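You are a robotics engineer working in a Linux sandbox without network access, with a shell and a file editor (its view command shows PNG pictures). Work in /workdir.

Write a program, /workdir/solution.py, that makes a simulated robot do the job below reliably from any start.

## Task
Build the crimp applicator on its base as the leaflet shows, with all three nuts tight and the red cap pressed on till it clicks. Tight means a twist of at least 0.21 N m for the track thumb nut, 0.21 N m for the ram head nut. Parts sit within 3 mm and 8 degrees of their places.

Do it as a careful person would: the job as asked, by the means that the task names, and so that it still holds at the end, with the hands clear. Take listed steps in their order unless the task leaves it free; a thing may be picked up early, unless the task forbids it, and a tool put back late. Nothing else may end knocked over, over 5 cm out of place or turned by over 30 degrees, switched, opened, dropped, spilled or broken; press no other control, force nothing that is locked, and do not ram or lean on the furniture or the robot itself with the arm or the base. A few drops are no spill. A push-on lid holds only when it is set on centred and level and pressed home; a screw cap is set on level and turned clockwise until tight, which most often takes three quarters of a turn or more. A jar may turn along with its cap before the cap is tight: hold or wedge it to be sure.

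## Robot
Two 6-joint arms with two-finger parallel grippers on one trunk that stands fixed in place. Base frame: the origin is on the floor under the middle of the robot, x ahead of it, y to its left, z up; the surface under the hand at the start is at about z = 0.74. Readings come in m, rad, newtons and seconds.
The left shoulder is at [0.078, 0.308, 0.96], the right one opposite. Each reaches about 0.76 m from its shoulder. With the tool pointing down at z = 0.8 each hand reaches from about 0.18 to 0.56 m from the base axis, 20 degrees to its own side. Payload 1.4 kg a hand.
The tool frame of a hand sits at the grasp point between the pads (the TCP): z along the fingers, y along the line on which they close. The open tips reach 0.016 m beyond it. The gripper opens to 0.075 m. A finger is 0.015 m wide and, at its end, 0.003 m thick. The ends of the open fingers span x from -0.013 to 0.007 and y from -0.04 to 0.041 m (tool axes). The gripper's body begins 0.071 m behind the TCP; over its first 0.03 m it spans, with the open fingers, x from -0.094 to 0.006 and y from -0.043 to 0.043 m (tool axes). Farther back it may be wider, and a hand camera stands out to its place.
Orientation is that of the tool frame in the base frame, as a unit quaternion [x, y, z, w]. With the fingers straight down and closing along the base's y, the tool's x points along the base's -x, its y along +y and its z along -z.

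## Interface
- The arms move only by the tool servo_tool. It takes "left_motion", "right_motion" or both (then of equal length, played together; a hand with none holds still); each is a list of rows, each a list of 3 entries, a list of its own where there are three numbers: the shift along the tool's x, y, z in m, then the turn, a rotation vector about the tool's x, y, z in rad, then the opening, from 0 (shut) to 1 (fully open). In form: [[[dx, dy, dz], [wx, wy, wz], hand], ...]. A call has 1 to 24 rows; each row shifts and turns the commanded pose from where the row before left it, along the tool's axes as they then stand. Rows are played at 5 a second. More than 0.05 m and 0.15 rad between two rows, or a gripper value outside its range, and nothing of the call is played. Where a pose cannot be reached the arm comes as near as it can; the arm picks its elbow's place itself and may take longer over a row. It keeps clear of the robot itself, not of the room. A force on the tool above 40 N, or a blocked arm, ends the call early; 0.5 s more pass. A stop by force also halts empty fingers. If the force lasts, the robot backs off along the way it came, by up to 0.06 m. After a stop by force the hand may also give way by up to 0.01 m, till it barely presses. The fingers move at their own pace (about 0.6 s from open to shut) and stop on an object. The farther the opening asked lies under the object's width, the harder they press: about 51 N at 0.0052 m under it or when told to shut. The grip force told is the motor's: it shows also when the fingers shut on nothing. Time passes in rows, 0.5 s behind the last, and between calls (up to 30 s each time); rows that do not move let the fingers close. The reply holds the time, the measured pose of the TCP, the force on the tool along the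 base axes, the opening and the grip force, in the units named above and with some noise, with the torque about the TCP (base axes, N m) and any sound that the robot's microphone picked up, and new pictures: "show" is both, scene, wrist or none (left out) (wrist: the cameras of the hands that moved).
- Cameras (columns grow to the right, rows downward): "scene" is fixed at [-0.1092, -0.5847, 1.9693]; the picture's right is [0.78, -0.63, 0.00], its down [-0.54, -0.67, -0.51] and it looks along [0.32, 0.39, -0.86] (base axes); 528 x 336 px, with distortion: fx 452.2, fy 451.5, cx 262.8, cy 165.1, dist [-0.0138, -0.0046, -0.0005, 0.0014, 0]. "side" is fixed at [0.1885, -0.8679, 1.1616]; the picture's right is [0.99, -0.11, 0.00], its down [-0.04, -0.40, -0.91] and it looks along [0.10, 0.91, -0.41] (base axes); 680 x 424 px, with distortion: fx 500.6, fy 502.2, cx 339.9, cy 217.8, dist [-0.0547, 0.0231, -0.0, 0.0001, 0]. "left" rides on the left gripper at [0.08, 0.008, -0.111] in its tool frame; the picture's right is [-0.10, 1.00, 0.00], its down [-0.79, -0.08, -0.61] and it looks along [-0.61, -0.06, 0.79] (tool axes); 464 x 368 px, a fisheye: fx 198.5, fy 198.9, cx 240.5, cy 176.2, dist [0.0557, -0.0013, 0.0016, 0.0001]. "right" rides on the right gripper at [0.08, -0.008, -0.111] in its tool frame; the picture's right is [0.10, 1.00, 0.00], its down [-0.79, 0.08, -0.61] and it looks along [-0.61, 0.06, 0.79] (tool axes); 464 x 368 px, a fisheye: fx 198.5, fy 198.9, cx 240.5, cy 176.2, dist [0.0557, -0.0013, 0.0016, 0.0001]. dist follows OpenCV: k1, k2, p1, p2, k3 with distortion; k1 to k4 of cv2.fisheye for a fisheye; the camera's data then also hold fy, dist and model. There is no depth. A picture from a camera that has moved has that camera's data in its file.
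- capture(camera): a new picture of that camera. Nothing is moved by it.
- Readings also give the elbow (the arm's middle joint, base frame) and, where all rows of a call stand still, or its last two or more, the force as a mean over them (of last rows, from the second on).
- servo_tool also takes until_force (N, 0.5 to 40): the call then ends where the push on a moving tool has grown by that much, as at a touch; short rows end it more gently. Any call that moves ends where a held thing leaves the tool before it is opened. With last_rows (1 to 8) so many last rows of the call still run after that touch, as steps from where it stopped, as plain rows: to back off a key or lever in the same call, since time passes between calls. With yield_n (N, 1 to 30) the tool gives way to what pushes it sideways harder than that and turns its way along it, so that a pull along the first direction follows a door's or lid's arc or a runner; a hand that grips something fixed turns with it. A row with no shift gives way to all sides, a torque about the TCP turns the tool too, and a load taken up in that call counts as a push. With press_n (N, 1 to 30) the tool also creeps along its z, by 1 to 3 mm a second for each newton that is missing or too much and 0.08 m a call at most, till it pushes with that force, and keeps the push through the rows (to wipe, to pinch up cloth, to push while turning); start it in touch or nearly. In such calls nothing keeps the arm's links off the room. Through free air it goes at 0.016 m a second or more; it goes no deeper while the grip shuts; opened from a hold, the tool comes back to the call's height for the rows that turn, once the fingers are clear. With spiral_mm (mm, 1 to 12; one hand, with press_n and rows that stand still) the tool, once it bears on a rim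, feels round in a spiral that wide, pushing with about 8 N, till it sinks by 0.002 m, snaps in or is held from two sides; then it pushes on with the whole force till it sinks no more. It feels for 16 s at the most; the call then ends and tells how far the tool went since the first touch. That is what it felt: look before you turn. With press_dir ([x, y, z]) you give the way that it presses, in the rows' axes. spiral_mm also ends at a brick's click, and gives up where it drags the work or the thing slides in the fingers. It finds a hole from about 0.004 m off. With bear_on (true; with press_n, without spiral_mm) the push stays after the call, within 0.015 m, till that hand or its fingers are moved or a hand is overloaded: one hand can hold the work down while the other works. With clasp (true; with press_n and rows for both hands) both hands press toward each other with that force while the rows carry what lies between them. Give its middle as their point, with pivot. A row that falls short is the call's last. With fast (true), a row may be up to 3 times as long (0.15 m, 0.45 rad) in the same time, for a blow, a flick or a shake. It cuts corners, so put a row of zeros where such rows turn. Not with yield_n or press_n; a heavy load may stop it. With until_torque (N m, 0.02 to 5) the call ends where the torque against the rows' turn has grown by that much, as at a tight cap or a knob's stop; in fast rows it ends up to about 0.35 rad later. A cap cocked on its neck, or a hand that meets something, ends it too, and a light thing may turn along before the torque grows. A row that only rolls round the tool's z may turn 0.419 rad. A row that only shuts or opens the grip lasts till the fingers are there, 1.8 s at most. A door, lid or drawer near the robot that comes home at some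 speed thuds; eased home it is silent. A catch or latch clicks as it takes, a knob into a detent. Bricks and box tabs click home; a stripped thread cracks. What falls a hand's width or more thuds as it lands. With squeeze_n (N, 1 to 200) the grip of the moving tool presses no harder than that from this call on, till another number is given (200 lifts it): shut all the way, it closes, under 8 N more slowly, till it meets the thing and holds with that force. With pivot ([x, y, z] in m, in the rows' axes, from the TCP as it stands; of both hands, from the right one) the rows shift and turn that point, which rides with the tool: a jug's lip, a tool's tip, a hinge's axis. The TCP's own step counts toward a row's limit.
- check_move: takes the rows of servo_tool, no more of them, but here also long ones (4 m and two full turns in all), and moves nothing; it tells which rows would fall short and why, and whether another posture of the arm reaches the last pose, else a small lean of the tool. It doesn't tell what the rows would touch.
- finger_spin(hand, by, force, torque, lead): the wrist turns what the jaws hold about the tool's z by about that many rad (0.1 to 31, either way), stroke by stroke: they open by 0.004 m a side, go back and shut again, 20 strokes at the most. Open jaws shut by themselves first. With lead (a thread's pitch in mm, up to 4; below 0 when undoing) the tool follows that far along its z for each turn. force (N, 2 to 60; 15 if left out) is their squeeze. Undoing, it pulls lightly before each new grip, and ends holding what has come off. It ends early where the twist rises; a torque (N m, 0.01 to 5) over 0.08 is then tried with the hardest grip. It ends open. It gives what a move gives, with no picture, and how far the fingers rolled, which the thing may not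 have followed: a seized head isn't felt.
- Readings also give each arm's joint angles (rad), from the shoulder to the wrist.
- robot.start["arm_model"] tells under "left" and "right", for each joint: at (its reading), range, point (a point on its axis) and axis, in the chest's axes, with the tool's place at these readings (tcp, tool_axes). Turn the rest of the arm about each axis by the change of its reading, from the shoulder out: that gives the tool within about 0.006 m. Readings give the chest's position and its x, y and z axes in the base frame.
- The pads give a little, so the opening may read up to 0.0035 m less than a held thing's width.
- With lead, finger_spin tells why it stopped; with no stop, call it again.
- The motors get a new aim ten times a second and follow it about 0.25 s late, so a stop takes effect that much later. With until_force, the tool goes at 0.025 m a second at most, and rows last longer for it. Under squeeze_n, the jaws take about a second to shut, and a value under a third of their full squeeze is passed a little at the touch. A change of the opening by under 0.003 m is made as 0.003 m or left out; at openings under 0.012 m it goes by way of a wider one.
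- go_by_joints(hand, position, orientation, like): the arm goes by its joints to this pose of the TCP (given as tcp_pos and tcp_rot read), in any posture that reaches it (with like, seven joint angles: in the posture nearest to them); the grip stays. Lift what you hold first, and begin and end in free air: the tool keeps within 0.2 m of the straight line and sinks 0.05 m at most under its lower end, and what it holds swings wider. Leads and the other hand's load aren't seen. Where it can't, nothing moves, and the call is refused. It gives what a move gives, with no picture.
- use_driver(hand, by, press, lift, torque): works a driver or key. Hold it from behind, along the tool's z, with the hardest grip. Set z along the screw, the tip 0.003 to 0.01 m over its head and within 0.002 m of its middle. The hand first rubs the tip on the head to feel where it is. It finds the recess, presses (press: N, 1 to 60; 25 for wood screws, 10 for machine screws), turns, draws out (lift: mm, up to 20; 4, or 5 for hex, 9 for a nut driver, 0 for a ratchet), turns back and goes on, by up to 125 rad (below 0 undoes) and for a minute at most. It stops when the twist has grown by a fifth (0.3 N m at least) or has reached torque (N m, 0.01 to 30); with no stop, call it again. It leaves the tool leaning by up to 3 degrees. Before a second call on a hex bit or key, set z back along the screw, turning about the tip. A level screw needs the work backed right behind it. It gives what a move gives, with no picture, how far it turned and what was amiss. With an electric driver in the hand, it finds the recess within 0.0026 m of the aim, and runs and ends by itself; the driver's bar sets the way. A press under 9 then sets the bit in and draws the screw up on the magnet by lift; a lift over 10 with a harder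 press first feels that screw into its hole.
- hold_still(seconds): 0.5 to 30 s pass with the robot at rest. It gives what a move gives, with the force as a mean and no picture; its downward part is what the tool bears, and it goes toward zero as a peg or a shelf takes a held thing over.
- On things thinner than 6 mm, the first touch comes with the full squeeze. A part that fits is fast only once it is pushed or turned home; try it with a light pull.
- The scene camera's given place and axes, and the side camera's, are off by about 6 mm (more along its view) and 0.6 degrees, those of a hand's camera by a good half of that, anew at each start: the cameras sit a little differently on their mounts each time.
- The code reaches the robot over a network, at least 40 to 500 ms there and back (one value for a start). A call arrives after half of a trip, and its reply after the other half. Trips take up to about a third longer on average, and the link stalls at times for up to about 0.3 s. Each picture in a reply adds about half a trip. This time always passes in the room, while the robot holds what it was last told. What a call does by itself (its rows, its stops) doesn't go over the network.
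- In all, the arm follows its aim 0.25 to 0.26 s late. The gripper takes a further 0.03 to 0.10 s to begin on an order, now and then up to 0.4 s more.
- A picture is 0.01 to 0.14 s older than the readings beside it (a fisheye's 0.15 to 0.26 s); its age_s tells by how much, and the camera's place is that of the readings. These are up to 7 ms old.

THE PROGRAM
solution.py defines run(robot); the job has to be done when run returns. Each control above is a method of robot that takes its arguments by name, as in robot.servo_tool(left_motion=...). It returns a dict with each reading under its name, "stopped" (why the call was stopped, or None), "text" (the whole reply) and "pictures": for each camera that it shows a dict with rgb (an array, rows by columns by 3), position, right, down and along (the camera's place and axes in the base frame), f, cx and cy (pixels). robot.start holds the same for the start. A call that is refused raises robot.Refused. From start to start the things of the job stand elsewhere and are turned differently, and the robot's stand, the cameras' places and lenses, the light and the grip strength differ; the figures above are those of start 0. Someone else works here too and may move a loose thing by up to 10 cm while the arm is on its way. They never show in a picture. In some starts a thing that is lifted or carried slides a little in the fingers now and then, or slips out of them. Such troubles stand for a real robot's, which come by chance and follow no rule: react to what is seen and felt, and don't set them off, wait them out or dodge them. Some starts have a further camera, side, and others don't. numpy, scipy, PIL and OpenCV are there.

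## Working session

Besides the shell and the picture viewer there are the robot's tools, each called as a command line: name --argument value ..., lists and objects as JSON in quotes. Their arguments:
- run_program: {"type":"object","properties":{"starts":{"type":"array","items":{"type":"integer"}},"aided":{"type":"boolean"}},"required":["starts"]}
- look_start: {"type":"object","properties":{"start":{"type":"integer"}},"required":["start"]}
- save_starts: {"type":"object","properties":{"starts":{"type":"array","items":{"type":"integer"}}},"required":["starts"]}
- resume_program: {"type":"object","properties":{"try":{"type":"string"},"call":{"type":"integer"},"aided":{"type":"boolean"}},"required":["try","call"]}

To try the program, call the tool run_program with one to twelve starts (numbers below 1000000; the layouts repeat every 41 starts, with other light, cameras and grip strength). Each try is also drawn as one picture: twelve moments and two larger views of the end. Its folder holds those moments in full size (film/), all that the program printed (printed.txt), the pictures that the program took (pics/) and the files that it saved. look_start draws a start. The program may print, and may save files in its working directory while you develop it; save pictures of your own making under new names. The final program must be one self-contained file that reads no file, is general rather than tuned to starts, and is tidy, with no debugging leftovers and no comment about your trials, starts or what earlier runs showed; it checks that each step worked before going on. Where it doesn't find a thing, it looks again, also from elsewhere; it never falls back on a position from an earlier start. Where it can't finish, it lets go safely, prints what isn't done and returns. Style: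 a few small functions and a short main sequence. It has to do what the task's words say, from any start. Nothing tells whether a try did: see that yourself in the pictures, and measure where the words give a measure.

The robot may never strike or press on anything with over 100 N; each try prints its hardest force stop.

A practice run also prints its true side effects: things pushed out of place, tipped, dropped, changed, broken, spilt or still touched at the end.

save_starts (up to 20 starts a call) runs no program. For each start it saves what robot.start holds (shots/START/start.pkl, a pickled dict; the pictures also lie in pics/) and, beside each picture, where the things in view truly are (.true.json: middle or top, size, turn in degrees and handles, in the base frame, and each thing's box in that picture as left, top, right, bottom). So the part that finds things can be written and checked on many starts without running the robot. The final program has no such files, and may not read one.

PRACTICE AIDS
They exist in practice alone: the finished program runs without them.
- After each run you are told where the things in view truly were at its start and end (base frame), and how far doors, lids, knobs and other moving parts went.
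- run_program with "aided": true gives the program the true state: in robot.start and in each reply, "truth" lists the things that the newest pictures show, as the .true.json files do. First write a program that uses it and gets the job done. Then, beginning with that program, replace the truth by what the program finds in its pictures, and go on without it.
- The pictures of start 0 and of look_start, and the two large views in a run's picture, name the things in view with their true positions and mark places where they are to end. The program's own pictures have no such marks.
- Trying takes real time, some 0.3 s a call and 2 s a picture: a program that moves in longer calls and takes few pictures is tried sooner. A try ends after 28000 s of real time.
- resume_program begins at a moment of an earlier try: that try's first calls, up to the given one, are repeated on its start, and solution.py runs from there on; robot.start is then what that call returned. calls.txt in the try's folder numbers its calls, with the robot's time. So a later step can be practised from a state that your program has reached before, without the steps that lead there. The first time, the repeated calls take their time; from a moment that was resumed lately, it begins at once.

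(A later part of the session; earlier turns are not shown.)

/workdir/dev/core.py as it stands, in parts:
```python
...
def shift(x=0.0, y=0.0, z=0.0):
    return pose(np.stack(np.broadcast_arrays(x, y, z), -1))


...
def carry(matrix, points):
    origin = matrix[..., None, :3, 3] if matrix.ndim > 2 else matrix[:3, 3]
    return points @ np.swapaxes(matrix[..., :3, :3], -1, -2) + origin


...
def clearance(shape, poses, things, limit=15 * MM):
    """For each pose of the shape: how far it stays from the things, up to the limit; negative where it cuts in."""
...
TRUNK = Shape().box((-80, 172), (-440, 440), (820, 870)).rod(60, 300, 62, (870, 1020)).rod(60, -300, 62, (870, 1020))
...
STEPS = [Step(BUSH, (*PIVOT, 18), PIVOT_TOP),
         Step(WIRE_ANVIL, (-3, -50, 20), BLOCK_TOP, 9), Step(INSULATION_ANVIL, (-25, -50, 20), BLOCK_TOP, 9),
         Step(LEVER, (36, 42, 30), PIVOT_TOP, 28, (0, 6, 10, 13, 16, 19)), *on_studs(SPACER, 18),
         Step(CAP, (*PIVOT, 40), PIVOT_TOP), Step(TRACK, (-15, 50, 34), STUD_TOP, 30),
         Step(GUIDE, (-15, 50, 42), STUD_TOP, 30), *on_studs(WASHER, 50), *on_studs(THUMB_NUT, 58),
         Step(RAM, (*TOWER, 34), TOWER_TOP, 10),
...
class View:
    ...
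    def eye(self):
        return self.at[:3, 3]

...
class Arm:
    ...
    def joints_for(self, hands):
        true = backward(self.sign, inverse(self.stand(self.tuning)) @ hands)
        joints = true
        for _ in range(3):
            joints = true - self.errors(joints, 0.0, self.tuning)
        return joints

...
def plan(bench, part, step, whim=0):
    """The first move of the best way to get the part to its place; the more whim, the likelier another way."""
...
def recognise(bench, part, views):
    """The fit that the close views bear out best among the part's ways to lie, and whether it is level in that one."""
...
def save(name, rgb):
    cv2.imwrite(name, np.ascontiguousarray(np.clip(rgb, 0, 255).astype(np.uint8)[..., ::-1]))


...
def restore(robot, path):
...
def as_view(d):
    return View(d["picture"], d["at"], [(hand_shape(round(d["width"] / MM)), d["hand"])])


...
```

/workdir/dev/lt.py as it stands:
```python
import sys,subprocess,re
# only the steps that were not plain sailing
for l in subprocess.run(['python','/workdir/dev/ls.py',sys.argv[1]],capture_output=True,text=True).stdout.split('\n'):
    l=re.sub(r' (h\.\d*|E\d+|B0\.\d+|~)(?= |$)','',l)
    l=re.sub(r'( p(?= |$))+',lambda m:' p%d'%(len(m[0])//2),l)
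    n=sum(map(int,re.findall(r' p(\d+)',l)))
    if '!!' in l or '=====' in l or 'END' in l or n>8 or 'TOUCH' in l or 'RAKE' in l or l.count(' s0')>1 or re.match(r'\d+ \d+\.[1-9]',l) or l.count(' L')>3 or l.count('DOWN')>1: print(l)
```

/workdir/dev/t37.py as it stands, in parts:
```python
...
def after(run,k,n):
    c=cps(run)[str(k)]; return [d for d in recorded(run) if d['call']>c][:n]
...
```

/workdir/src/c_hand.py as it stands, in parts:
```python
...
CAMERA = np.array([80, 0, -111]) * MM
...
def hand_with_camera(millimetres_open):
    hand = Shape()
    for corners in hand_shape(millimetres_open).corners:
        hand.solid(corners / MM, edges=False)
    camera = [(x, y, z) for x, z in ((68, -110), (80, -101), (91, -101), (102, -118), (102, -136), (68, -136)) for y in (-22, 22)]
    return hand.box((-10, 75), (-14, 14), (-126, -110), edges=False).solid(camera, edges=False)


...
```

run_program --starts '[112,81,34,13,23,16,7,8]' --aided true

```text
start 112: the program ran to its end; ended at 2459 s after 1036 calls; force stops 0; side effects: none; picture: runs/048_start112/film.png
truly, at the start (base frame, m): applicator base middle [0.585, -0.03, 0.778], turned -90.0 degrees; track spacer middle [0.391, 0.21, 0.752], turned 65.0 degrees; drag washer middle [0.495, 0.21, 0.752], turned -90.0 degrees; track spacer middle [0.447, 0.098, 0.75], turned 4.0 degrees; drag washer middle [0.568, 0.344, 0.752], turned 107.0 degrees; feed track middle [0.44, 0.305, 0.753], turned -90.0 degrees; strip guide middle [0.51, 0.305, 0.752], turned -90.0 degrees; pivot bush middle [0.63, 0.174, 0.754], turned -171.0 degrees; feed lever middle [0.531, 0.388, 0.75], turned 179.0 degrees; applicator ram middle [0.586, -0.225, 0.8], turned -90.0 degrees; wire anvil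 middle [0.412, -0.191, 0.761], turned 33.0 degrees; wire crimper middle [0.627, -0.315, 0.779], turned -90.0 degrees; insulation anvil middle [0.378, -0.432, 0.753], turned -110.0 degrees; insulation crimper middle [0.627, -0.385, 0.779], turned -90.0 degrees; wire dial middle [0.497, -0.181, 0.753], turned -32.0 degrees; insulation dial middle [0.482, -0.299, 0.753], turned 116.0 degrees
truly, at the end (base frame, m): applicator base middle [0.585, -0.03, 0.778], turned -90.0 degrees; track spacer middle [0.57, 0.05, 0.766], turned 151.0 degrees; drag washer middle [0.57, 0.05, 0.794], turned -163.0 degrees; track spacer middle [0.569, -0.01, 0.766], turned -122.0 degrees; drag washer middle [0.571, -0.01, 0.794], turned -77.0 degrees; feed track middle [0.569, 0.01, 0.779], turned -90.0 degrees; strip guide middle [0.57, 0.02, 0.786], turned -90.0 degrees; pivot bush middle [0.621, 0.04, 0.764], turned 167.0 degrees; feed lever middle [0.621, 0.013, 0.775], turned -90.0 degrees; applicator ram middle [0.59, -0.079, 0.824], turned -92.0 degrees; wire anvil middle [0.582, -0.08, 0.773], turned 91.0 degrees; wire crimper middle [0.582, -0.078, 0.827], turned -92.0 degrees; insulation anvil middle [0.56, -0.08, 0.773], turned 90.0 degrees; insulation crimper middle [0.56, -0.078, 0.827], turned -92.0 degrees; wire dial middle [0.616, -0.08, 0.847], turned -1.0 degrees; insulation dial middle [0.616, -0.08, 0.857], turned -178.0 degrees
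insulation anvil: the insulation anvil is not where it was
insulation anvil: the insulation anvil is not where it was
track spacer: the track spacer is not where it was
done

start 81: the program ran to its end; ended at 1878 s after 816 calls; force stops 0; side effects: none; picture: runs/048_start81/film.png
truly, at the start (base frame, m): applicator base middle [0.579, -0.015, 0.778], turned -91.0 degrees; track spacer middle [0.389, 0.206, 0.748], turned 91.0 degrees; drag washer middle [0.495, 0.21, 0.752], turned -90.0 degrees; track spacer middle [0.572, 0.328, 0.756], turned -32.0 degrees; drag washer middle [0.495, 0.15, 0.752], turned -90.0 degrees; feed track middle [0.44, 0.305, 0.753], turned -90.0 degrees; strip guide middle [0.51, 0.305, 0.752], turned -90.0 degrees; pivot bush middle [0.709, 0.081, 0.746], turned -138.0 degrees; feed lever middle [0.654, 0.273, 0.753], turned -37.0 degrees; applicator ram middle [0.586, -0.225, 0.8], turned -90.0 degrees; wire anvil middle [0.434, -0.273, 0.761], turned -128.0 degrees; wire crimper middle [0.627, -0.315, 0.779], turned -90.0 degrees; insulation anvil middle [0.409, -0.459, 0.753], turned -140.0 degrees; insulation crimper middle [0.627, -0.385, 0.779], turned -90.0 degrees; wire dial middle [0.486, -0.184, 0.753], turned -119.0 degrees; insulation dial middle [0.483, -0.274, 0.753], turned 26.0 degrees
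truly, at the end (base frame, m): applicator base middle [0.579, -0.015, 0.778], turned -91.0 degrees; track spacer middle [0.566, 0.065, 0.766], turned 46.0 degrees; drag washer middle [0.566, 0.065, 0.794], turned -86.0 degrees; track spacer middle [0.564, 0.006, 0.766], turned -59.0 degrees; drag washer middle [0.565, 0.005, 0.794], turned -141.0 degrees; feed track middle [0.564, 0.024, 0.779], turned -91.0 degrees; strip guide middle [0.564, 0.036, 0.786], turned -91.0 degrees; pivot bush middle [0.616, 0.055, 0.764], turned -157.0 degrees; feed lever middle [0.615, 0.027, 0.775], turned -91.0 degrees; applicator ram middle [0.583, -0.064, 0.824], turned -91.0 degrees; wire anvil middle [0.575, -0.065, 0.773], turned -91.0 degrees; wire crimper middle [0.575, -0.064, 0.827], turned -92.0 degrees; insulation anvil middle [0.553, -0.065, 0.773], turned -91.0 degrees; insulation crimper middle [0.553, -0.063, 0.826], turned -91.0 degrees; wire dial middle [0.609, -0.064, 0.847], turned 179.0 degrees; insulation dial middle [0.609, -0.065, 0.857], turned -1.0 degrees
wire dial: the right arm was stopped
done

start 34: the program ran to its end; ended at 1915 s after 868 calls; force stops 0; side effects: none; picture: runs/048_start34/film.png
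truly, at the start (base frame, m): applicator base middle [0.585, 0.07, 0.778], turned -90.0 degrees; track spacer middle [0.435, 0.31, 0.756], turned -90.0 degrees; drag washer middle [0.495, 0.31, 0.752], turned -90.0 degrees; track spacer middle [0.404, 0.267, 0.756], turned -179.0 degrees; drag washer middle [0.495, 0.25, 0.752], turned -90.0 degrees; feed track middle [0.44, 0.405, 0.753], turned -90.0 degrees; strip guide middle [0.51, 0.405, 0.752], turned -90.0 degrees; pivot bush middle [0.627, 0.31, 0.754], turned -90.0 degrees; feed lever middle [0.603, 0.44, 0.753], turned 64.0 degrees; applicator ram middle [0.586, -0.125, 0.8], turned -90.0 degrees; wire anvil middle [0.54, -0.167, 0.761], turned 15.0 degrees; wire crimper middle [0.627, -0.215, 0.779], turned -90.0 degrees; insulation anvil middle [0.391, -0.289, 0.753], turned -71.0 degrees; insulation crimper middle [0.627, -0.285, 0.779], turned -90.0 degrees; wire dial middle [0.496, -0.159, 0.753], turned -93.0 degrees; insulation dial middle [0.425, -0.149, 0.753], turned -141.0 degrees
truly, at the end (base frame, m): applicator base middle [0.585, 0.07, 0.778], turned -90.0 degrees; track spacer middle [0.57, 0.09, 0.766], turned -151.0 degrees; drag washer middle [0.57, 0.091, 0.794], turned -138.0 degrees; track spacer middle [0.57, 0.15, 0.766], turned -146.0 degrees; drag washer middle [0.571, 0.15, 0.794], turned -76.0 degrees; feed track middle [0.569, 0.108, 0.779], turned -90.0 degrees; strip guide middle [0.571, 0.12, 0.786], turned -90.0 degrees; pivot bush middle [0.621, 0.14, 0.764], turned -109.0 degrees; feed lever middle [0.621, 0.113, 0.775], turned -90.0 degrees; applicator ram middle [0.59, 0.021, 0.824], turned -91.0 degrees; wire anvil middle [0.582, 0.02, 0.773], turned -89.0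 degrees; wire crimper middle [0.581, 0.021, 0.827], turned -91.0 degrees; insulation anvil middle [0.56, 0.02, 0.773], turned -89.0 degrees; insulation crimper middle [0.559, 0.022, 0.827], turned -91.0 degrees; wire dial middle [0.616, 0.02, 0.847], turned -61.0 degrees; insulation dial middle [0.617, 0.021, 0.857], turned -171.0 degrees
feed lever: the base is not where it was
wire dial: the base is not where it was
head nut: the head nut is not between the fingers
head nut: the head nut is not between the fingers
done

start 13: the program ran to its end; ended at 1630 s after 742 calls; force stops 0; side effects: none; picture: runs/048_start13/film.png
truly, at the start (base frame, m): applicator base middle [0.485, 0.12, 0.778], turned -90.0 degrees; track spacer middle [0.358, 0.345, 0.756], turned -59.0 degrees; drag washer middle [0.409, 0.378, 0.752], turned 87.0 degrees; track spacer middle [0.416, 0.304, 0.756], turned -48.0 degrees; drag washer middle [0.375, 0.263, 0.749], turned -12.0 degrees; feed track middle [0.3, 0.45, 0.753], turned 121.0 degrees; strip guide middle [0.41, 0.455, 0.752], turned -90.0 degrees; pivot bush middle [0.527, 0.36, 0.754], turned -90.0 degrees; feed lever middle [0.492, 0.424, 0.753], turned -134.0 degrees; applicator ram middle [0.435, -0.067, 0.761], turned 174.0 degrees; wire anvil middle [0.448, -0.119, 0.761], turned 132.0 degrees; wire crimper middle [0.527, -0.165, 0.779], turned -90.0 degrees; insulation anvil middle [0.357, -0.285, 0.761], turned -18.0 degrees; insulation crimper middle [0.527, -0.235, 0.779], turned -90.0 degrees; wire dial middle [0.302, -0.047, 0.753], turned -21.0 degrees; insulation dial middle [0.367, -0.13, 0.753], turned -88.0 degrees
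truly, at the end (base frame, m): applicator base middle [0.485, 0.12, 0.778], turned -90.0 degrees; track spacer middle [0.47, 0.14, 0.766], turned -149.0 degrees; drag washer middle [0.47, 0.2, 0.794], turned -103.0 degrees; track spacer middle [0.47, 0.2, 0.766], turned 100.0 degrees; drag washer middle [0.469, 0.14, 0.794], turned -31.0 degrees; feed track middle [0.469, 0.159, 0.779], turned -90.0 degrees; strip guide middle [0.47, 0.17, 0.786], turned 90.0 degrees; pivot bush middle [0.521, 0.19, 0.764], turned -118.0 degrees; feed lever middle [0.52, 0.164, 0.775], turned -90.0 degrees; applicator ram middle [0.489, 0.07, 0.824], turned -90.0 degrees; wire anvil middle [0.482, 0.07, 0.773], turned 90.0 degrees; wire crimper middle [0.481, 0.07, 0.826], turned -91.0 degrees; insulation anvil middle [0.46, 0.07, 0.773], turned 90.0 degrees; insulation crimper middle [0.459, 0.07, 0.826], turned -89.0 degrees; wire dial middle [0.515, 0.07, 0.847], turned 28.0 degrees; insulation dial middle [0.515, 0.07, 0.857], turned -63.0 degrees
pivot bush: the pivot bush is not under the hand
pivot bush: the pivot bush is not where it was
done

start 23: the program ran to its end; ended at 1827 s after 739 calls; force stops 0; side effects: none; picture: runs/048_start23/film.png
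truly, at the start (base frame, m): applicator base middle [0.485, 0.07, 0.778], turned -90.0 degrees; track spacer middle [0.339, 0.321, 0.756], turned 4.0 degrees; drag washer middle [0.403, 0.322, 0.752], turned 73.0 degrees; track spacer middle [0.51, 0.363, 0.756], turned 59.0 degrees; drag washer middle [0.421, 0.227, 0.752], turned -107.0 degrees; feed track middle [0.34, 0.405, 0.753], turned -90.0 degrees; strip guide middle [0.41, 0.405, 0.752], turned -90.0 degrees; pivot bush middle [0.527, 0.31, 0.754], turned -90.0 degrees; feed lever middle [0.507, 0.448, 0.753], turned 133.0 degrees; applicator ram middle [0.331, -0.121, 0.761], turned -132.0 degrees; wire anvil middle [0.418, -0.147, 0.761], turned 127.0 degrees; wire crimper middle [0.527, -0.215, 0.779], turned -90.0 degrees; insulation anvil middle [0.308, -0.371, 0.744], turned 178.0 degrees; insulation crimper middle [0.527, -0.285, 0.779], turned -90.0 degrees; wire dial middle [0.384, -0.07, 0.75], turned -160.0 degrees; insulation dial middle [0.305, -0.18, 0.753], turned -131.0 degrees
truly, at the end (base frame, m): applicator base middle [0.485, 0.07, 0.778], turned -90.0 degrees; track spacer middle [0.47, 0.091, 0.766], turned -41.0 degrees; drag washer middle [0.469, 0.09, 0.794], turned 19.0 degrees; track spacer middle [0.47, 0.151, 0.766], turned -166.0 degrees; drag washer middle [0.469, 0.15, 0.794], turned 89.0 degrees; feed track middle [0.469, 0.11, 0.779], turned -90.0 degrees; strip guide middle [0.47, 0.12, 0.786], turned 90.0 degrees; pivot bush middle [0.52, 0.14, 0.764], turned 73.0 degrees; feed lever middle [0.521, 0.113, 0.775], turned -90.0 degrees; applicator ram middle [0.49, 0.021, 0.824], turned -92.0 degrees; wire anvil middle [0.482, 0.02, 0.773], turned 90.0 degrees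; wire crimper middle [0.481, 0.021, 0.827], turned -92.0 degrees; insulation anvil middle [0.46, 0.02, 0.773], turned -90.0 degrees; insulation crimper middle [0.459, 0.022, 0.827], turned -92.0 degrees; wire dial middle [0.516, 0.02, 0.847], turned 109.0 degrees; insulation dial middle [0.516, 0.02, 0.857], turned -60.0 degrees
done

start 16: the program ran to its end; ended at 1507 s after 696 calls; force stops 0; side effects: none; picture: runs/048_start16/film.png
truly, at the start (base frame, m): applicator base middle [0.485, -0.08, 0.778], turned -90.0 degrees; track spacer middle [0.29, 0.173, 0.748], turned -167.0 degrees; drag washer middle [0.395, 0.16, 0.752], turned -90.0 degrees; track spacer middle [0.567, 0.217, 0.756], turned -32.0 degrees; drag washer middle [0.3, 0.069, 0.75], turned -39.0 degrees; feed track middle [0.34, 0.255, 0.753], turned -90.0 degrees; strip guide middle [0.41, 0.255, 0.752], turned -90.0 degrees; pivot bush middle [0.589, 0.033, 0.746], turned 126.0 degrees; feed lever middle [0.451, 0.088, 0.753], turned -62.0 degrees; applicator ram middle [0.462, -0.232, 0.763], turned -86.0 degrees; wire anvil middle [0.455, -0.365, 0.763], turned -90.0 degrees; wire crimper middle [0.527, -0.365, 0.779], turned -90.0 degrees; insulation anvil middle [0.39, -0.489, 0.761], turned 76.0 degrees; insulation crimper middle [0.527, -0.435, 0.779], turned -90.0 degrees; wire dial middle [0.312, -0.288, 0.753], turned 107.0 degrees; insulation dial middle [0.344, -0.364, 0.753], turned -89.0 degrees
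truly, at the end (base frame, m): applicator base middle [0.485, -0.08, 0.778], turned -90.0 degrees; track spacer middle [0.47, 0.0, 0.766], turned 51.0 degrees; drag washer middle [0.47, 0.0, 0.794], turned 87.0 degrees; track spacer middle [0.47, -0.06, 0.766], turned -75.0 degrees; drag washer middle [0.47, -0.06, 0.794], turned 11.0 degrees; feed track middle [0.469, -0.04, 0.779], turned -90.0 degrees; strip guide middle [0.47, -0.03, 0.786], turned -91.0 degrees; pivot bush middle [0.521, -0.01, 0.764], turned 117.0 degrees; feed lever middle [0.522, -0.037, 0.775], turned -90.0 degrees; applicator ram middle [0.49, -0.129, 0.824], turned -91.0 degrees; wire anvil middle [0.482, -0.13, 0.773], turned -90.0 degrees; wire crimper middle [0.481, -0.13, 0.827], turned 89.0 degrees; insulation anvil middle [0.46, -0.13, 0.773], turned -90.0 degrees; insulation crimper middle [0.459, -0.129, 0.827], turned -91.0 degrees; wire dial middle [0.516, -0.13, 0.847], turned 19.0 degrees; insulation dial middle [0.516, -0.13, 0.857], turned 124.0 degrees
done

start 7: the program ran to its end; ended at 290 s after 124 calls; force stops 0; side effects: none; picture: runs/048_start7/film.png
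truly, at the start (base frame, m): applicator base middle [0.535, -0.03, 0.778], turned -90.0 degrees; track spacer middle [0.385, 0.21, 0.756], turned -90.0 degrees; drag washer middle [0.5, 0.286, 0.752], turned 61.0 degrees; track spacer middle [0.385, 0.15, 0.756], turned -90.0 degrees; drag washer middle [0.348, 0.119, 0.749], turned 108.0 degrees; feed track middle [0.39, 0.305, 0.753], turned -90.0 degrees; strip guide middle [0.46, 0.305, 0.752], turned -90.0 degrees; pivot bush middle [0.638, 0.059, 0.746], turned 3.0 degrees; feed lever middle [0.52, 0.387, 0.752], turned 138.0 degrees; applicator ram middle [0.536, -0.225, 0.8], turned -90.0 degrees; wire anvil middle [0.332, -0.2, 0.749], turned -29.0 degrees; wire crimper middle [0.577, -0.315, 0.779], turned -90.0 degrees; insulation anvil middle [0.368, -0.426, 0.761], turned -171.0 degrees; insulation crimper middle [0.577, -0.385, 0.779], turned -90.0 degrees; wire dial middle [0.437, -0.3, 0.753], turned 4.0 degrees; insulation dial middle [0.339, -0.285, 0.75], turned 178.0 degrees
truly, at the end (base frame, m): applicator base middle [0.535, -0.03, 0.778], turned -90.0 degrees; track spacer middle [0.385, 0.21, 0.756], turned -90.0 degrees; drag washer middle [0.5, 0.286, 0.752], turned 61.0 degrees; track spacer middle [0.385, 0.15, 0.756], turned -90.0 degrees; drag washer middle [0.348, 0.119, 0.749], turned 108.0 degrees; feed track middle [0.39, 0.305, 0.753], turned -90.0 degrees; strip guide middle [0.46, 0.305, 0.752], turned -90.0 degrees; pivot bush middle [0.571, 0.04, 0.764], turned -16.0 degrees; feed lever middle [0.52, 0.387, 0.752], turned 138.0 degrees; applicator ram middle [0.536, -0.225, 0.8], turned -90.0 degrees; wire anvil middle [0.332, -0.2, 0.749], turned -29.0 degrees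; wire crimper middle [0.577, -0.315, 0.779], turned -90.0 degrees; insulation anvil middle [0.368, -0.426, 0.761], turned -171.0 degrees; insulation crimper middle [0.577, -0.385, 0.779], turned -90.0 degrees; wire dial middle [0.437, -0.3, 0.753], turned 4.0 degrees; insulation dial middle [0.339, -0.285, 0.75], turned 178.0 degrees
wire anvil: the right arm finds no clear way
wire anvil: the right arm was stopped
wire anvil: the right arm finds no clear way
wire anvil: the right arm finds no clear way
wire anvil: the right arm finds no clear way
wire anvil: the right arm finds no clear way
wire anvil: the right arm finds no clear way
wire anvil: the right arm finds no clear way
wire anvil: the right arm finds no clear way
wire anvil: the right arm finds no clear way
wire anvil: the right arm finds no clear way
wire anvil: the right arm finds no clear way
wire anvil: the right arm finds no clear way
wire anvil: the right arm finds no clear way
NOT DONE gave up on the wire anvil

start 8: the program ran to its end; ended at 1609 s after 695 calls; force stops 0; side effects: none; picture: runs/048_start8/film.png
truly, at the start (base frame, m): applicator base middle [0.485, -0.03, 0.778], turned -90.0 degrees; track spacer middle [0.324, 0.203, 0.756], turned -47.0 degrees; drag washer middle [0.395, 0.21, 0.752], turned -90.0 degrees; track spacer middle [0.479, 0.285, 0.756], turned -126.0 degrees; drag washer middle [0.394, 0.166, 0.752], turned 72.0 degrees; feed track middle [0.34, 0.305, 0.753], turned -90.0 degrees; strip guide middle [0.41, 0.305, 0.752], turned -90.0 degrees; pivot bush middle [0.527, 0.21, 0.754], turned -90.0 degrees; feed lever middle [0.579, 0.271, 0.751], turned 52.0 degrees; applicator ram middle [0.421, -0.223, 0.761], turned 146.0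 degrees; wire anvil middle [0.423, -0.296, 0.761], turned 12.0 degrees; wire crimper middle [0.527, -0.315, 0.779], turned -90.0 degrees; insulation anvil middle [0.496, -0.36, 0.761], turned -62.0 degrees; insulation crimper middle [0.527, -0.385, 0.779], turned -90.0 degrees; wire dial middle [0.298, -0.274, 0.753], turned -117.0 degrees; insulation dial middle [0.366, -0.285, 0.753], turned 177.0 degrees
truly, at the end (base frame, m): applicator base middle [0.485, -0.03, 0.778], turned -90.0 degrees; track spacer middle [0.47, -0.009, 0.766], turned -169.0 degrees; drag washer middle [0.47, -0.01, 0.794], turned 56.0 degrees; track spacer middle [0.47, 0.051, 0.766], turned -140.0 degrees; drag washer middle [0.47, 0.05, 0.794], turned -134.0 degrees; feed track middle [0.469, 0.01, 0.779], turned -90.0 degrees; strip guide middle [0.471, 0.02, 0.786], turned 90.0 degrees; pivot bush middle [0.522, 0.04, 0.764], turned 77.0 degrees; feed lever middle [0.521, 0.014, 0.775], turned -90.0 degrees; applicator ram middle [0.49, -0.079, 0.824], turned -91.0 degrees; wire anvil middle [0.482, -0.08, 0.773], turned 90.0 degrees; wire crimper middle [0.482, -0.079, 0.827], turned -91.0 degrees; insulation anvil middle [0.46, -0.08, 0.773], turned 90.0 degrees; insulation crimper middle [0.46, -0.079, 0.827], turned -91.0 degrees; wire dial middle [0.516, -0.08, 0.847], turned 135.0 degrees; insulation dial middle [0.516, -0.08, 0.857], turned -141.0 degrees
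done
```

```bash
cd /workdir; python dev/lt.py 048 | cut -c1-330 | grep -v "^[0-9]* 1\.[3-9] wire\|^[0-9]* 1\.1[0-9] wire"; grep -n "STEP 1 " -A14 runs/048_start7/log.txt | head -40 | cut -c1-250
```

```text
===== 048_start112
238 2.0 insulation anvil: ex.29/.49 !!the insulation anvil is not where it was
247 2.1 insulation anvil: ex.29/.48 !!the insulation anvil is not where it was
337 2.2 insulation anvil: ex.31/.52 pl2.7[R] hv.47/.64 p1 d0.5 p1 d0.5 p1 s0.61/0.67
448 3.0 feed lever: ex.58/.79 pl26.1[LR] pl17.3[LL] pl13.8[LL] hv.7/.85 DOWN ex.73/.90 pl24.2[LR] pl10.4[L] pl6.9[L] hv.73/.92 p1 L10.7 L10.2 L9.1 L7.6 d8.5 s0.57/0.47
558 5.0 track spacer: ex.30/.47 !!the track spacer is not where it was
564 5.1 track spacer: ex.31/.51 pl7.2[L] hv.5/.54 p2 L-0.9 s0.25/0.30
658 6.0 red cap: ex.71/.79 RAKE hv.72/.86 ex.64/.81 RAKE hv.66/.81 ex.63/.81 pl7.0[L] hv.59/.78 snap'] p1 s0.45/0.28
1843 END
===== 048_start13
112 0.0 pivot bush: ex.64/.90 pl2.1[L] hv.02/.00 !!the pivot bush is not under the hand
230 0.1 pivot bush: ex.02/.18 !!the pivot bush is not where it was
235 0.2 pivot bush: ex.66/.87 pl2.6[L] hv.65/.89 p1 L-0.3 s0.54/0.35
1249 END
===== 048_start16
1170 END
===== 048_start23
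444 7.0 feed track: ex.41/.70 pl2.3[L] hv.35/.72 p9 L-2.7 s0.51/0.36
1420 END
===== 048_start34
272 3.0 feed lever: ex.63/.84 pl18.5[LL] pl4.7[L] hv.65/.87 !!the base is not where it was
295 3.1 feed lever: p1 L8.1 L5.6 L2.6 d12.2 s0.51/0.36
321 4.0 track spacer: ex.41/.71 pl1.4[L] hv.39/.72 p1 L-2.8 s0.36/0.46 s0.46/0.29
425 6.0 red cap: ex.68/.84 RAKE hv.69/.86 ex.70/.86 pl5.7[L] hv.67/.79 p1 snap'] P5 s0.50/0.28
460 7.0 feed track: ex.37/.70 pl2.5[L] hv.46/.81 p1 d0.7 p1 d0.4 p1 d0.3 p1 d0.2 p1 d0.2 p1 d0.2 p1 d0.2 p1 d0.1 p6 L-2.9 s0.63/0.46
1034 16.0 wire dial: ex.63/.87 pl5.6[L] hv.59/.83 !!the base is not where it was
1053 16.1 wire dial: p1 L-1.2 s0.42/0.25
1182 19.0 head nut: ex.52/.76 pl5.2[R] hv.41/.55 p2 screwl,75,t45 S0.21/0 <None ["left hand out of reach, approached as far as> !!the head nut is not between the fingers
1228 19.1 head nut: s0.00/0.00 s0.45/0.20 screwl,75,t45 S3.12/0 <None ["left hand out of reach, approached as far as> !!the head nut is not between the fingers
1373 19.2 head nut: s0.41/0.33 s0.51/0.18 screwl,75,t45 S6.14/3 s0.48/0.31
1546 END
===== 048_start7
213 1.0 wire anvil: ex.44/.72 pl14.4[RR] !!the right arm finds no clear way
225 1.1 wire anvil: ex.45/.71 pl14.4[RR] <None ["right hand out of reach, approached as far a> !!the right arm was stopped
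234 1.2 wire anvil: !!the right arm finds no clear way
236 END
===== 048_start8
877 15.0 insulation crimper: ex.60/.72 pl2.5[R] hv.44/.61 p1 L-2.1 s0.44/0.53 s0.32/0.27
957 17.0 insulation dial: ex.62/.86 pl3.4[R] hv.56/.91 p8 L-0.9 s0.46/0.63 s0.39/0.19
1250 END
===== 048_start81
113 0.0 pivot bush: ex.64/.79 RAKE hv.58/.86 ex.61/.86 pl10.0[L] hv.55/.72 p1 L-1.1 s0.46/0.21
301 3.0 feed lever: ex.69/.89 pl26.9[LR] pl8.6[L] hv.61/.82 p1 L11.7 L10.8 L11.1 L10.1 L8.3 d10.2 s0.44/0.26
1127 16.0 wire dial: ex.63/.85 pl5.2[R] hv.6/.78 <stopped in row 6 (right hand): the held thing left > !!the right arm was stopped
1142 16.1 wire dial: ex.63/.86 pl5.2[R] hv.59/.79 p1 L-0.1 s0.47/0.27
1588 END
38: 213 STEP 1 wire anvil attempt 0
39- 222   choices 22 [(1.46, 0.44, 0.72, 'L', 90), (1.43, 0.42, 0.73, 'L', 89), (1.3, 0.43, 0.71, 'f', 90), (1.28, 0.42, 0.73, 'f', 89)]
40- 222   examined wire anvil 0.44 like 0.72 151 moved 2.1 True TRUTH d [-2.2  1.2  0.1] tilt 90/90
41- 223 plan wire anvil share 0.0 lean 0 14.4 [('right', 0, 2, 37.5, 0, [0.38, 0.0, 0.74], [0.0, 0.0, 1.0]), ('right', 1, 0, -37.5, 0, [0.53, -0.08, 0.76], [0.0, 0.0, 1.0])]
42- 225 TROUBLE the right arm finds no clear way 
43: 225 STEP 1 wire anvil attempt 1
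44- 230   choices 12 [(1.48, 0.45, 0.71, 'L', 90), (1.44, 0.44, 0.71, 'L', 90), (1.33, 0.45, 0.71, 'f', 90), (1.29, 0.45, 0.71, 'f', 90)]
45- 230   examined wire anvil 0.45 like 0.71 151 moved 0.2 True TRUTH d [-2.   1.3  0.2] tilt 90/90
46- 232 plan wire anvil share 0.0 lean 0 14.4 [('right', 0, 2, 37.5, 0, [0.38, 0.0, 0.74], [0.0, 0.0, 1.0]), ('right', 1, 0, -37.5, 0, [0.53, -0.08, 0.76], [0.0, 0.0, 1.0])]
47- 234 stopped: None ["right hand out of reach, approached as far as the arm can: row 13 (row 13: the arm would meet the robot's body; short by 0.003 m and 0.035 rad)"]
48- 234 TROUBLE the right arm was stopped 
49: 234 STEP 1 wire anvil attempt 2
50- 234 TROUBLE the right arm finds no clear way 
51: 234 STEP 1 wire anvil attempt 3
52- 234 TROUBLE the right arm finds no clear way 
53: 234 STEP 1 wire anvil attempt 4
54- 234 TROUBLE the right arm finds no clear way 
55: 234 STEP 1 wire anvil attempt 5
56- 234 TROUBLE the right arm finds no clear way 
57: 234 STEP 1 wire anvil attempt 6
58- 235 TROUBLE the right arm finds no clear way 
59: 235 STEP 1 wire anvil attempt 7
60- 235 TROUBLE the right arm finds no clear way 
61: 235 STEP 1 wire anvil attempt 8
62- 235 TROUBLE the right arm finds no clear way 
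63: 235 STEP 1 wire anvil attempt 9
64- 235 TROUBLE the right arm finds no clear way 
65: 235 STEP 1 wire anvil attempt 10
66- 235 TROUBLE the right arm finds no clear way 
67: 235 STEP 1 wire anvil attempt 11
68- 235 TROUBLE the right arm finds no clear way 
69: 235 STEP 1 wire anvil attempt 12
70- 236 TROUBLE the right arm finds no clear way 
71: 236 STEP 1 wire anvil attempt 13
72- 236 TROUBLE the right arm finds no clear way 
73- 236 END
```

```bash
cd /workdir/dev; cat ../src/c_hand.py | sed -n 1,68p; cat > t58.py <<'E'
from t37 import *
run='048_start7'; bench=restore(Rb,f'/workdir/runs/{run}/cp_0.pkl'); step=STEPS[1]; part=[p for p in bench.loose if p.kind is step.kind][0]
views=[as_view(d) for d in after(run,0,2)]
f,level=recognise(bench,part,views); part.at,part.level=f.at,level
m=plan(bench,part,step); arm=m.arm; h=part.at@m.hold
for back in (0,0.018,0.032):
    hh=h@shift(z=-back); print(back,hh[:3,3],hh[:3,2],hh[:3,0],arm.joints_for(hh),clearance(hand_with_camera(28),hh[None],[(TRUNK,np.eye(4))],0.05),carry(hh,CAMERA))
from PIL import Image
im=np.array(Image.open(f'/workdir/runs/{run}/film.png').convert('RGB')); save('/workdir/v/a.png',im[-430:])
E
OMP_NUM_THREADS=1 python t58.py; grep -h "stopped:" ../runs/04[4-8]*/log.txt | grep -v "torque\|held thing" | cut -c1-220
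```

```text
# ---------------------------------------------------------------- the robot's build

OPENING = 0.075
FINGER_TIP = 15.5 * MM
# Cross sections of a finger: z, x of its far and near edge, y of its inner and outer face.
FINGER = np.array([(15.5, -3.0, 5.7, -0.6, 3.05), (-12, -28.8, 6.2, 0.9, 7.6),
                   (-38, -55, 6.7, 2.3, 17.9), (-52.7, -95, 6.9, 3.1, 23.7), (-63.4, -95, 7.1, 3.7, 24.2)])
UPPER_ARM, FOREARM, WRIST, ELBOW_BEND, SHOULDER_OFFSET = 0.264, 0.2522, 0.074, 0.2402, 0.02
WRIST_TO_TCP = shift(0.044, 0, 0.1663)
JOINT_LOW = np.array([-1.6, -1.0, 0.42, -1.48, -1.48, -2.0])
JOINT_HIGH = np.array([1.6, 1.9, 2.9, 1.48, 1.48, 2.0])
FINGERS_DOWN = turn("y", np.pi)
CAMERA = np.array([80, 0, -111]) * MM


@lru_cache(None)
def hand_shape(millimetres_open):
    hand = Shape()
    for side in (1, -1):
        sections = [[(x, side * (millimetres_open / 2 + y), z) for x in (far, near) for y in (inner, outer)]
                    for z, far, near, inner, outer in FINGER]
        for lower, upper in zip(sections, sections[1:]):
            hand.solid(lower + upper, edges=False)
            hand.line(lower[3], upper[3])
        hand.line(sections[0][2], sections[3][2]).line(sections[0][0], sections[1][0], sections[2][0])
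    half = max(46, millimetres_open / 2 + 24)
    hand.box((-97, 9), (-half, half), (-73, -60), edges=False).box((-100, 8), (-46, 46), (-92, -73), edges=False)
    hand.box((-106, -10), (-38, 38), (-215, -92), edges=False)
    return hand


@lru_cache(None)
def hand_with_camera(millimetres_open):
    hand = Shape()
    for corners in hand_shape(millimetres_open).corners:
        hand.solid(corners / MM, edges=False)
    camera = [(x, y, z) for x, z in ((68, -110), (80, -101), (91, -101), (102, -118), (102, -136), (68, -136)) for y in (-22, 22)]
    return hand.box((-10, 75), (-14, 14), (-126, -110), edges=False).solid(camera, edges=False)


# The room round a hand that the other arm keeps out of.
HAND_ZONE = (Shape().box((-156, 58), (-96, 96), (-300, -20), edges=False).box((58, 140), (-60, 60), (-175, -65), edges=False)
             .box((-65, 35), (-65, 65), (-20, 45), edges=False))
LINK_ZONE = Shape().box((-90, 90), (-85, 85), (-60, 320), edges=False)


def shoulder(sign):
    return np.array([0.06, -0.3 * sign, 0.96])


def forward(sign, joints):
    """The hand's pose for the joint angles: swing, shoulder, elbow, wrist pitch, wrist yaw, roll."""
    swing, lift, elbow, pitch, yaw, roll = np.moveaxis(joints, -1, 0)
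    slopes = np.stack([lift, lift + elbow - ELBOW_BEND, lift + elbow + pitch], -1)
    lengths = (UPPER_ARM, FOREARM, WRIST)
    wrist = shift(SHOULDER_OFFSET + np.sin(slopes) @ lengths, 0, np.cos(slopes) @ lengths)
    return (pose(shoulder(sign)) @ turn("z", swing) @ wrist @ turn("y", slopes[..., 2])
            @ turn("x", yaw) @ turn("z", roll) @ WRIST_TO_TCP)


def links(sign, joints):
    """The poses of the upper arm and the forearm, with z along them."""
    upper = pose(shoulder(sign)) @ turn("z", joints[0]) @ shift(SHOULDER_OFFSET) @ turn("y", joints[1])
    return upper, upper @ shift(z=UPPER_ARM) @ turn("y", joints[2] - ELBOW_BEND)


   1   choices 12 [(1.46, 0.44, 0.72, 'L', 90), (1.43, 0.42, 0.73, 'L', 89), (1.3, 0.43, 0.71, 'f', 90), (1.28, 0.42, 0.73, 'f', 89)]
   2 plan wire anvil share 0.0 lean 0 14.4 [('right', 0, 2, 37.5, 0, [0.38, 0.0, 0.74], [0.0, 0.0, 1.0]), ('right', 1, 0, -37.5, 0, [0.53, -0.08, 0.76], [0.0, 0.0, 1.0])]
0 [ 0.32 -0.19  0.75] [ 0.69 -0.39 -0.61] [-0.53  0.29 -0.79] [ 0.75  0.44  2.65 -0.31  0.85  1.08] [0.01] [ 0.2  -0.13  0.76]
0.018 [ 0.31 -0.19  0.77] [ 0.69 -0.39 -0.61] [-0.53  0.29 -0.79] [ 0.81  0.38  2.64 -0.18  0.87  1.17] [0.01] [ 0.19 -0.12  0.77]
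0.032 [ 0.3  -0.18  0.77] [ 0.69 -0.39 -0.61] [-0.53  0.29 -0.79] [ 0.86  0.33  2.63 -0.06  0.89  1.24] [0.01] [ 0.18 -0.11  0.78]
1227 stopped: None ["left hand out of reach, approached as far as the arm can: row 1 (row 1: the arm can't take that pose from this posture; short by 0.0 m and 0.052 rad)"]
1372 stopped: None ["left hand out of reach, approached as far as the arm can: row 1 (row 1: the arm can't take that pose from this posture; short by 0.0 m and 0.052 rad)"]
 234 stopped: None ["right hand out of reach, approached as far as the arm can: row 13 (row 13: the arm would meet the robot's body; short by 0.003 m and 0.035 rad)"]
```

View /workdir/v/a.png

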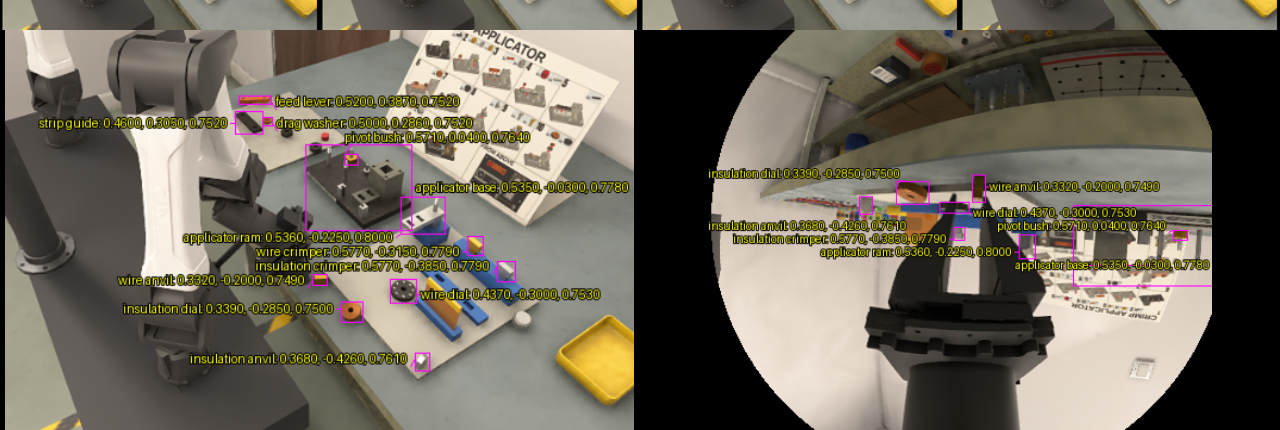

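```bash
cd /workdir; grep -B6 "TROUBLE the base" runs/048_start34/log.txt | cut -c1-200; grep -A12 "STEP 16 wire dial attempt 1" runs/048_start34/log.txt | cut -c1-150;  grep -A32 "STEP 7 " runs/048_start34/log.txt | grep peck | cut -c1-120; grep -A16 "STEP 0 pivot bush attempt 0" runs/048_start13/log.txt | cut -c1-330
```

```text
 287    reach [ 1.11 -0.79 -1.86 -0.1  -0.01  0.1 ] [-2.1 -1.8  1.3]
 288   shut [ 0.92 -0.56 -1.7  -0.19 -0.03  0.1 ] width 19.0 of 20.0
 289   held 0.56 like 0.78 91 [-0.59  0.17  0.37 -0.16  0.12  0.16]
 291   lifted [-2.55 -0.76 28.12 -0.22  0.93  0.02] [-0.2 -0.3 -1.6] w 19.0
 295   base first 0.1 540 [-0.74 -3.12 -0.12 -0.11  0.1   0.25]
 295   base 0.15 533 [-3.66 -2.38  1.52 -0.02 -0.04  0.23]
 295 TROUBLE the base is not where it was 
--
1046   shut [ 0.11 -1.18  0.73  0.22  0.12 -0.11] width 40.3 of 41.7
1048   slid? 0.42/0.76 0.42/0.76 [-0.15 -0.02 -0.49  0.05 -0.96 -0.09]
1048   held 0.42 like 0.76 99 [-0.37 -0.04 -0.13  0.06 -0.82 -0.05]
1049   lifted [-4.29  4.43 24.85  1.18  1.04  0.08] [ 0.6 -0.3 -2.8] w 40.3
1052   base first 0.22 241 [-1.05 -2.08  1.19  0.05 -0.22  0.18]
1052   base 0.23 240 [-1.6  -2.01  1.7   0.08 -0.05  0.1 ]
1053 TROUBLE the base is not where it was 
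1053 STEP 16 wire dial attempt 1
1056   not at rest [-0.01 -0.12  0.55 -0.06  0.01  0.01]
1060 search 0.3840811616801915 0.5468644399491568 315 [0.59 0.07 0.74]
1062   slid? 0.27/0.60 0.31/0.54 [-7.86 -0.02 -4.31 -0.05 -0.72  0.07]
1062   held 0.27 like 0.60 98 [-0.22  0.15 -0.14  0.04  1.18 -0.01]
1064   not at rest [ 0.    0.03 -0.61  0.01  0.01  0.01]
1066   base 0.39 164 [1.49 0.38 0.1  0.29 0.09 0.18]
1066   ram 0.43 137 [ 0.05  0.07  0.26 -0.05 -0.52 -0.36]
1066   held 0.47 like 0.79 98 [ 0.08 -0.06  0.29 -0.42 -1.18  0.3 ]
1066   TRUE error [0.94 0.73 1.81]
1068   peck aim [-0.03 -0.04  0.  ] got [-1.96  0.08 -0.  ] h -14.0 F [-0.8  0.   3. ]
1073   lower [-0.3  -0.    0.11] h -1.2 F [ 1.3 -0.6  5.6]
1075   base 0.37 279 [ 0.62  0.26  1.02  0.3  -0.2   0.21]
 480   peck aim [ 0.01 -0.07 -0.16] got [-1.65  0.15 -0.3 ] h -3.1 F [1.3 0.3 3.4]
 484   peck aim [ 0.05 -0.18 -0.05] got [-0.76  0.44  0.02] h -3.0 F [ 2.8 -0.6  5.5]
 487   peck aim [ 0.25 -0.14 -0.1 ] got [ 0.98  1.09 -0.1 ] h -2.8 F [ 0.3 -0.1  2.8]
 491   peck aim [ 0.13 -0.45 -0.09] got [ 0.66  0.58 -0.19] h -3.0 F [0.5 0.2 4.5]
 112 STEP 0 pivot bush attempt 0
 120 search 0.48397913974263285 0.5673935465390324 779 [0.49 0.12 0.74]
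 136 board 0.7314676727193642 [-0.81  0.14 -0.    0.01  0.    0.09]
 154 board 0.5052087261010648 [ 0.39 -0.62  0.02 -0.01  0.01 -0.18]
 191 parts pivot bush 1.07 [41,241] t4 | wire anvil 0.92 [-37,-240] t4 | insulation anvil 0.59 [-129,-407] t0 | feed lever 1.09 [6,304] t0 | track spacer 0.98 [-70,184] t4 | track spacer 0.84 [-127,226] t6 | red cap 1.17 [97,80] t0 | feed track 0.34 [-181,322] t0 | strip guide 1.05 [-76,336] t2 | drag washer 1.05 [-77,258] t0 | 
 216 parts feed track 0.90 [-187,331] t0
 222   choices 20 [(1.96, 0.64, 0.9, 'L', 0), (1.93, 0.66, 0.9, 'L', 0), (1.87, 0.63, 0.9, 'L', 0), (1.78, 0.64, 0.9, 'L', 179)]
 222   examined pivot bush 0.64 like 0.90 170 moved 1.9 True TRUTH d [-0.4 -0.3 -0.2] tilt 0/0
 225 plan pivot bush share 0.0 lean 0 2.1 [('left', 0, 1, 0.0, 0, [0.52, 0.19, 0.76], [0.0, 0.0, 1.0])]
 230   hover 0.02 like 0.00 85 [-0.21  0.29 -0.06 -0.   -0.   -0.  ]
 230 TROUBLE the pivot bush is not under the hand 
 230 STEP 0 pivot bush attempt 1
 235   choices 32 [(0.51, 0.02, 0.18, 'f', 80), (0.51, 0.02, 0.17, 'f', 81), (0.51, 0.02, 0.17, 'f', 81), (0.5, 0.02, 0.14, 'L', 89)]
 235   examined pivot bush 0.02 like 0.18 152 moved 11.5 False TRUTH d [56.4 31.3  5.8] tilt 0/81
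 235 TROUBLE the pivot bush is not where it was 
 235 STEP 0 pivot bush attempt 2
 241 search 0.49024288857520476 0.5812221228387757 779 [0.49 0.12 0.74]
```

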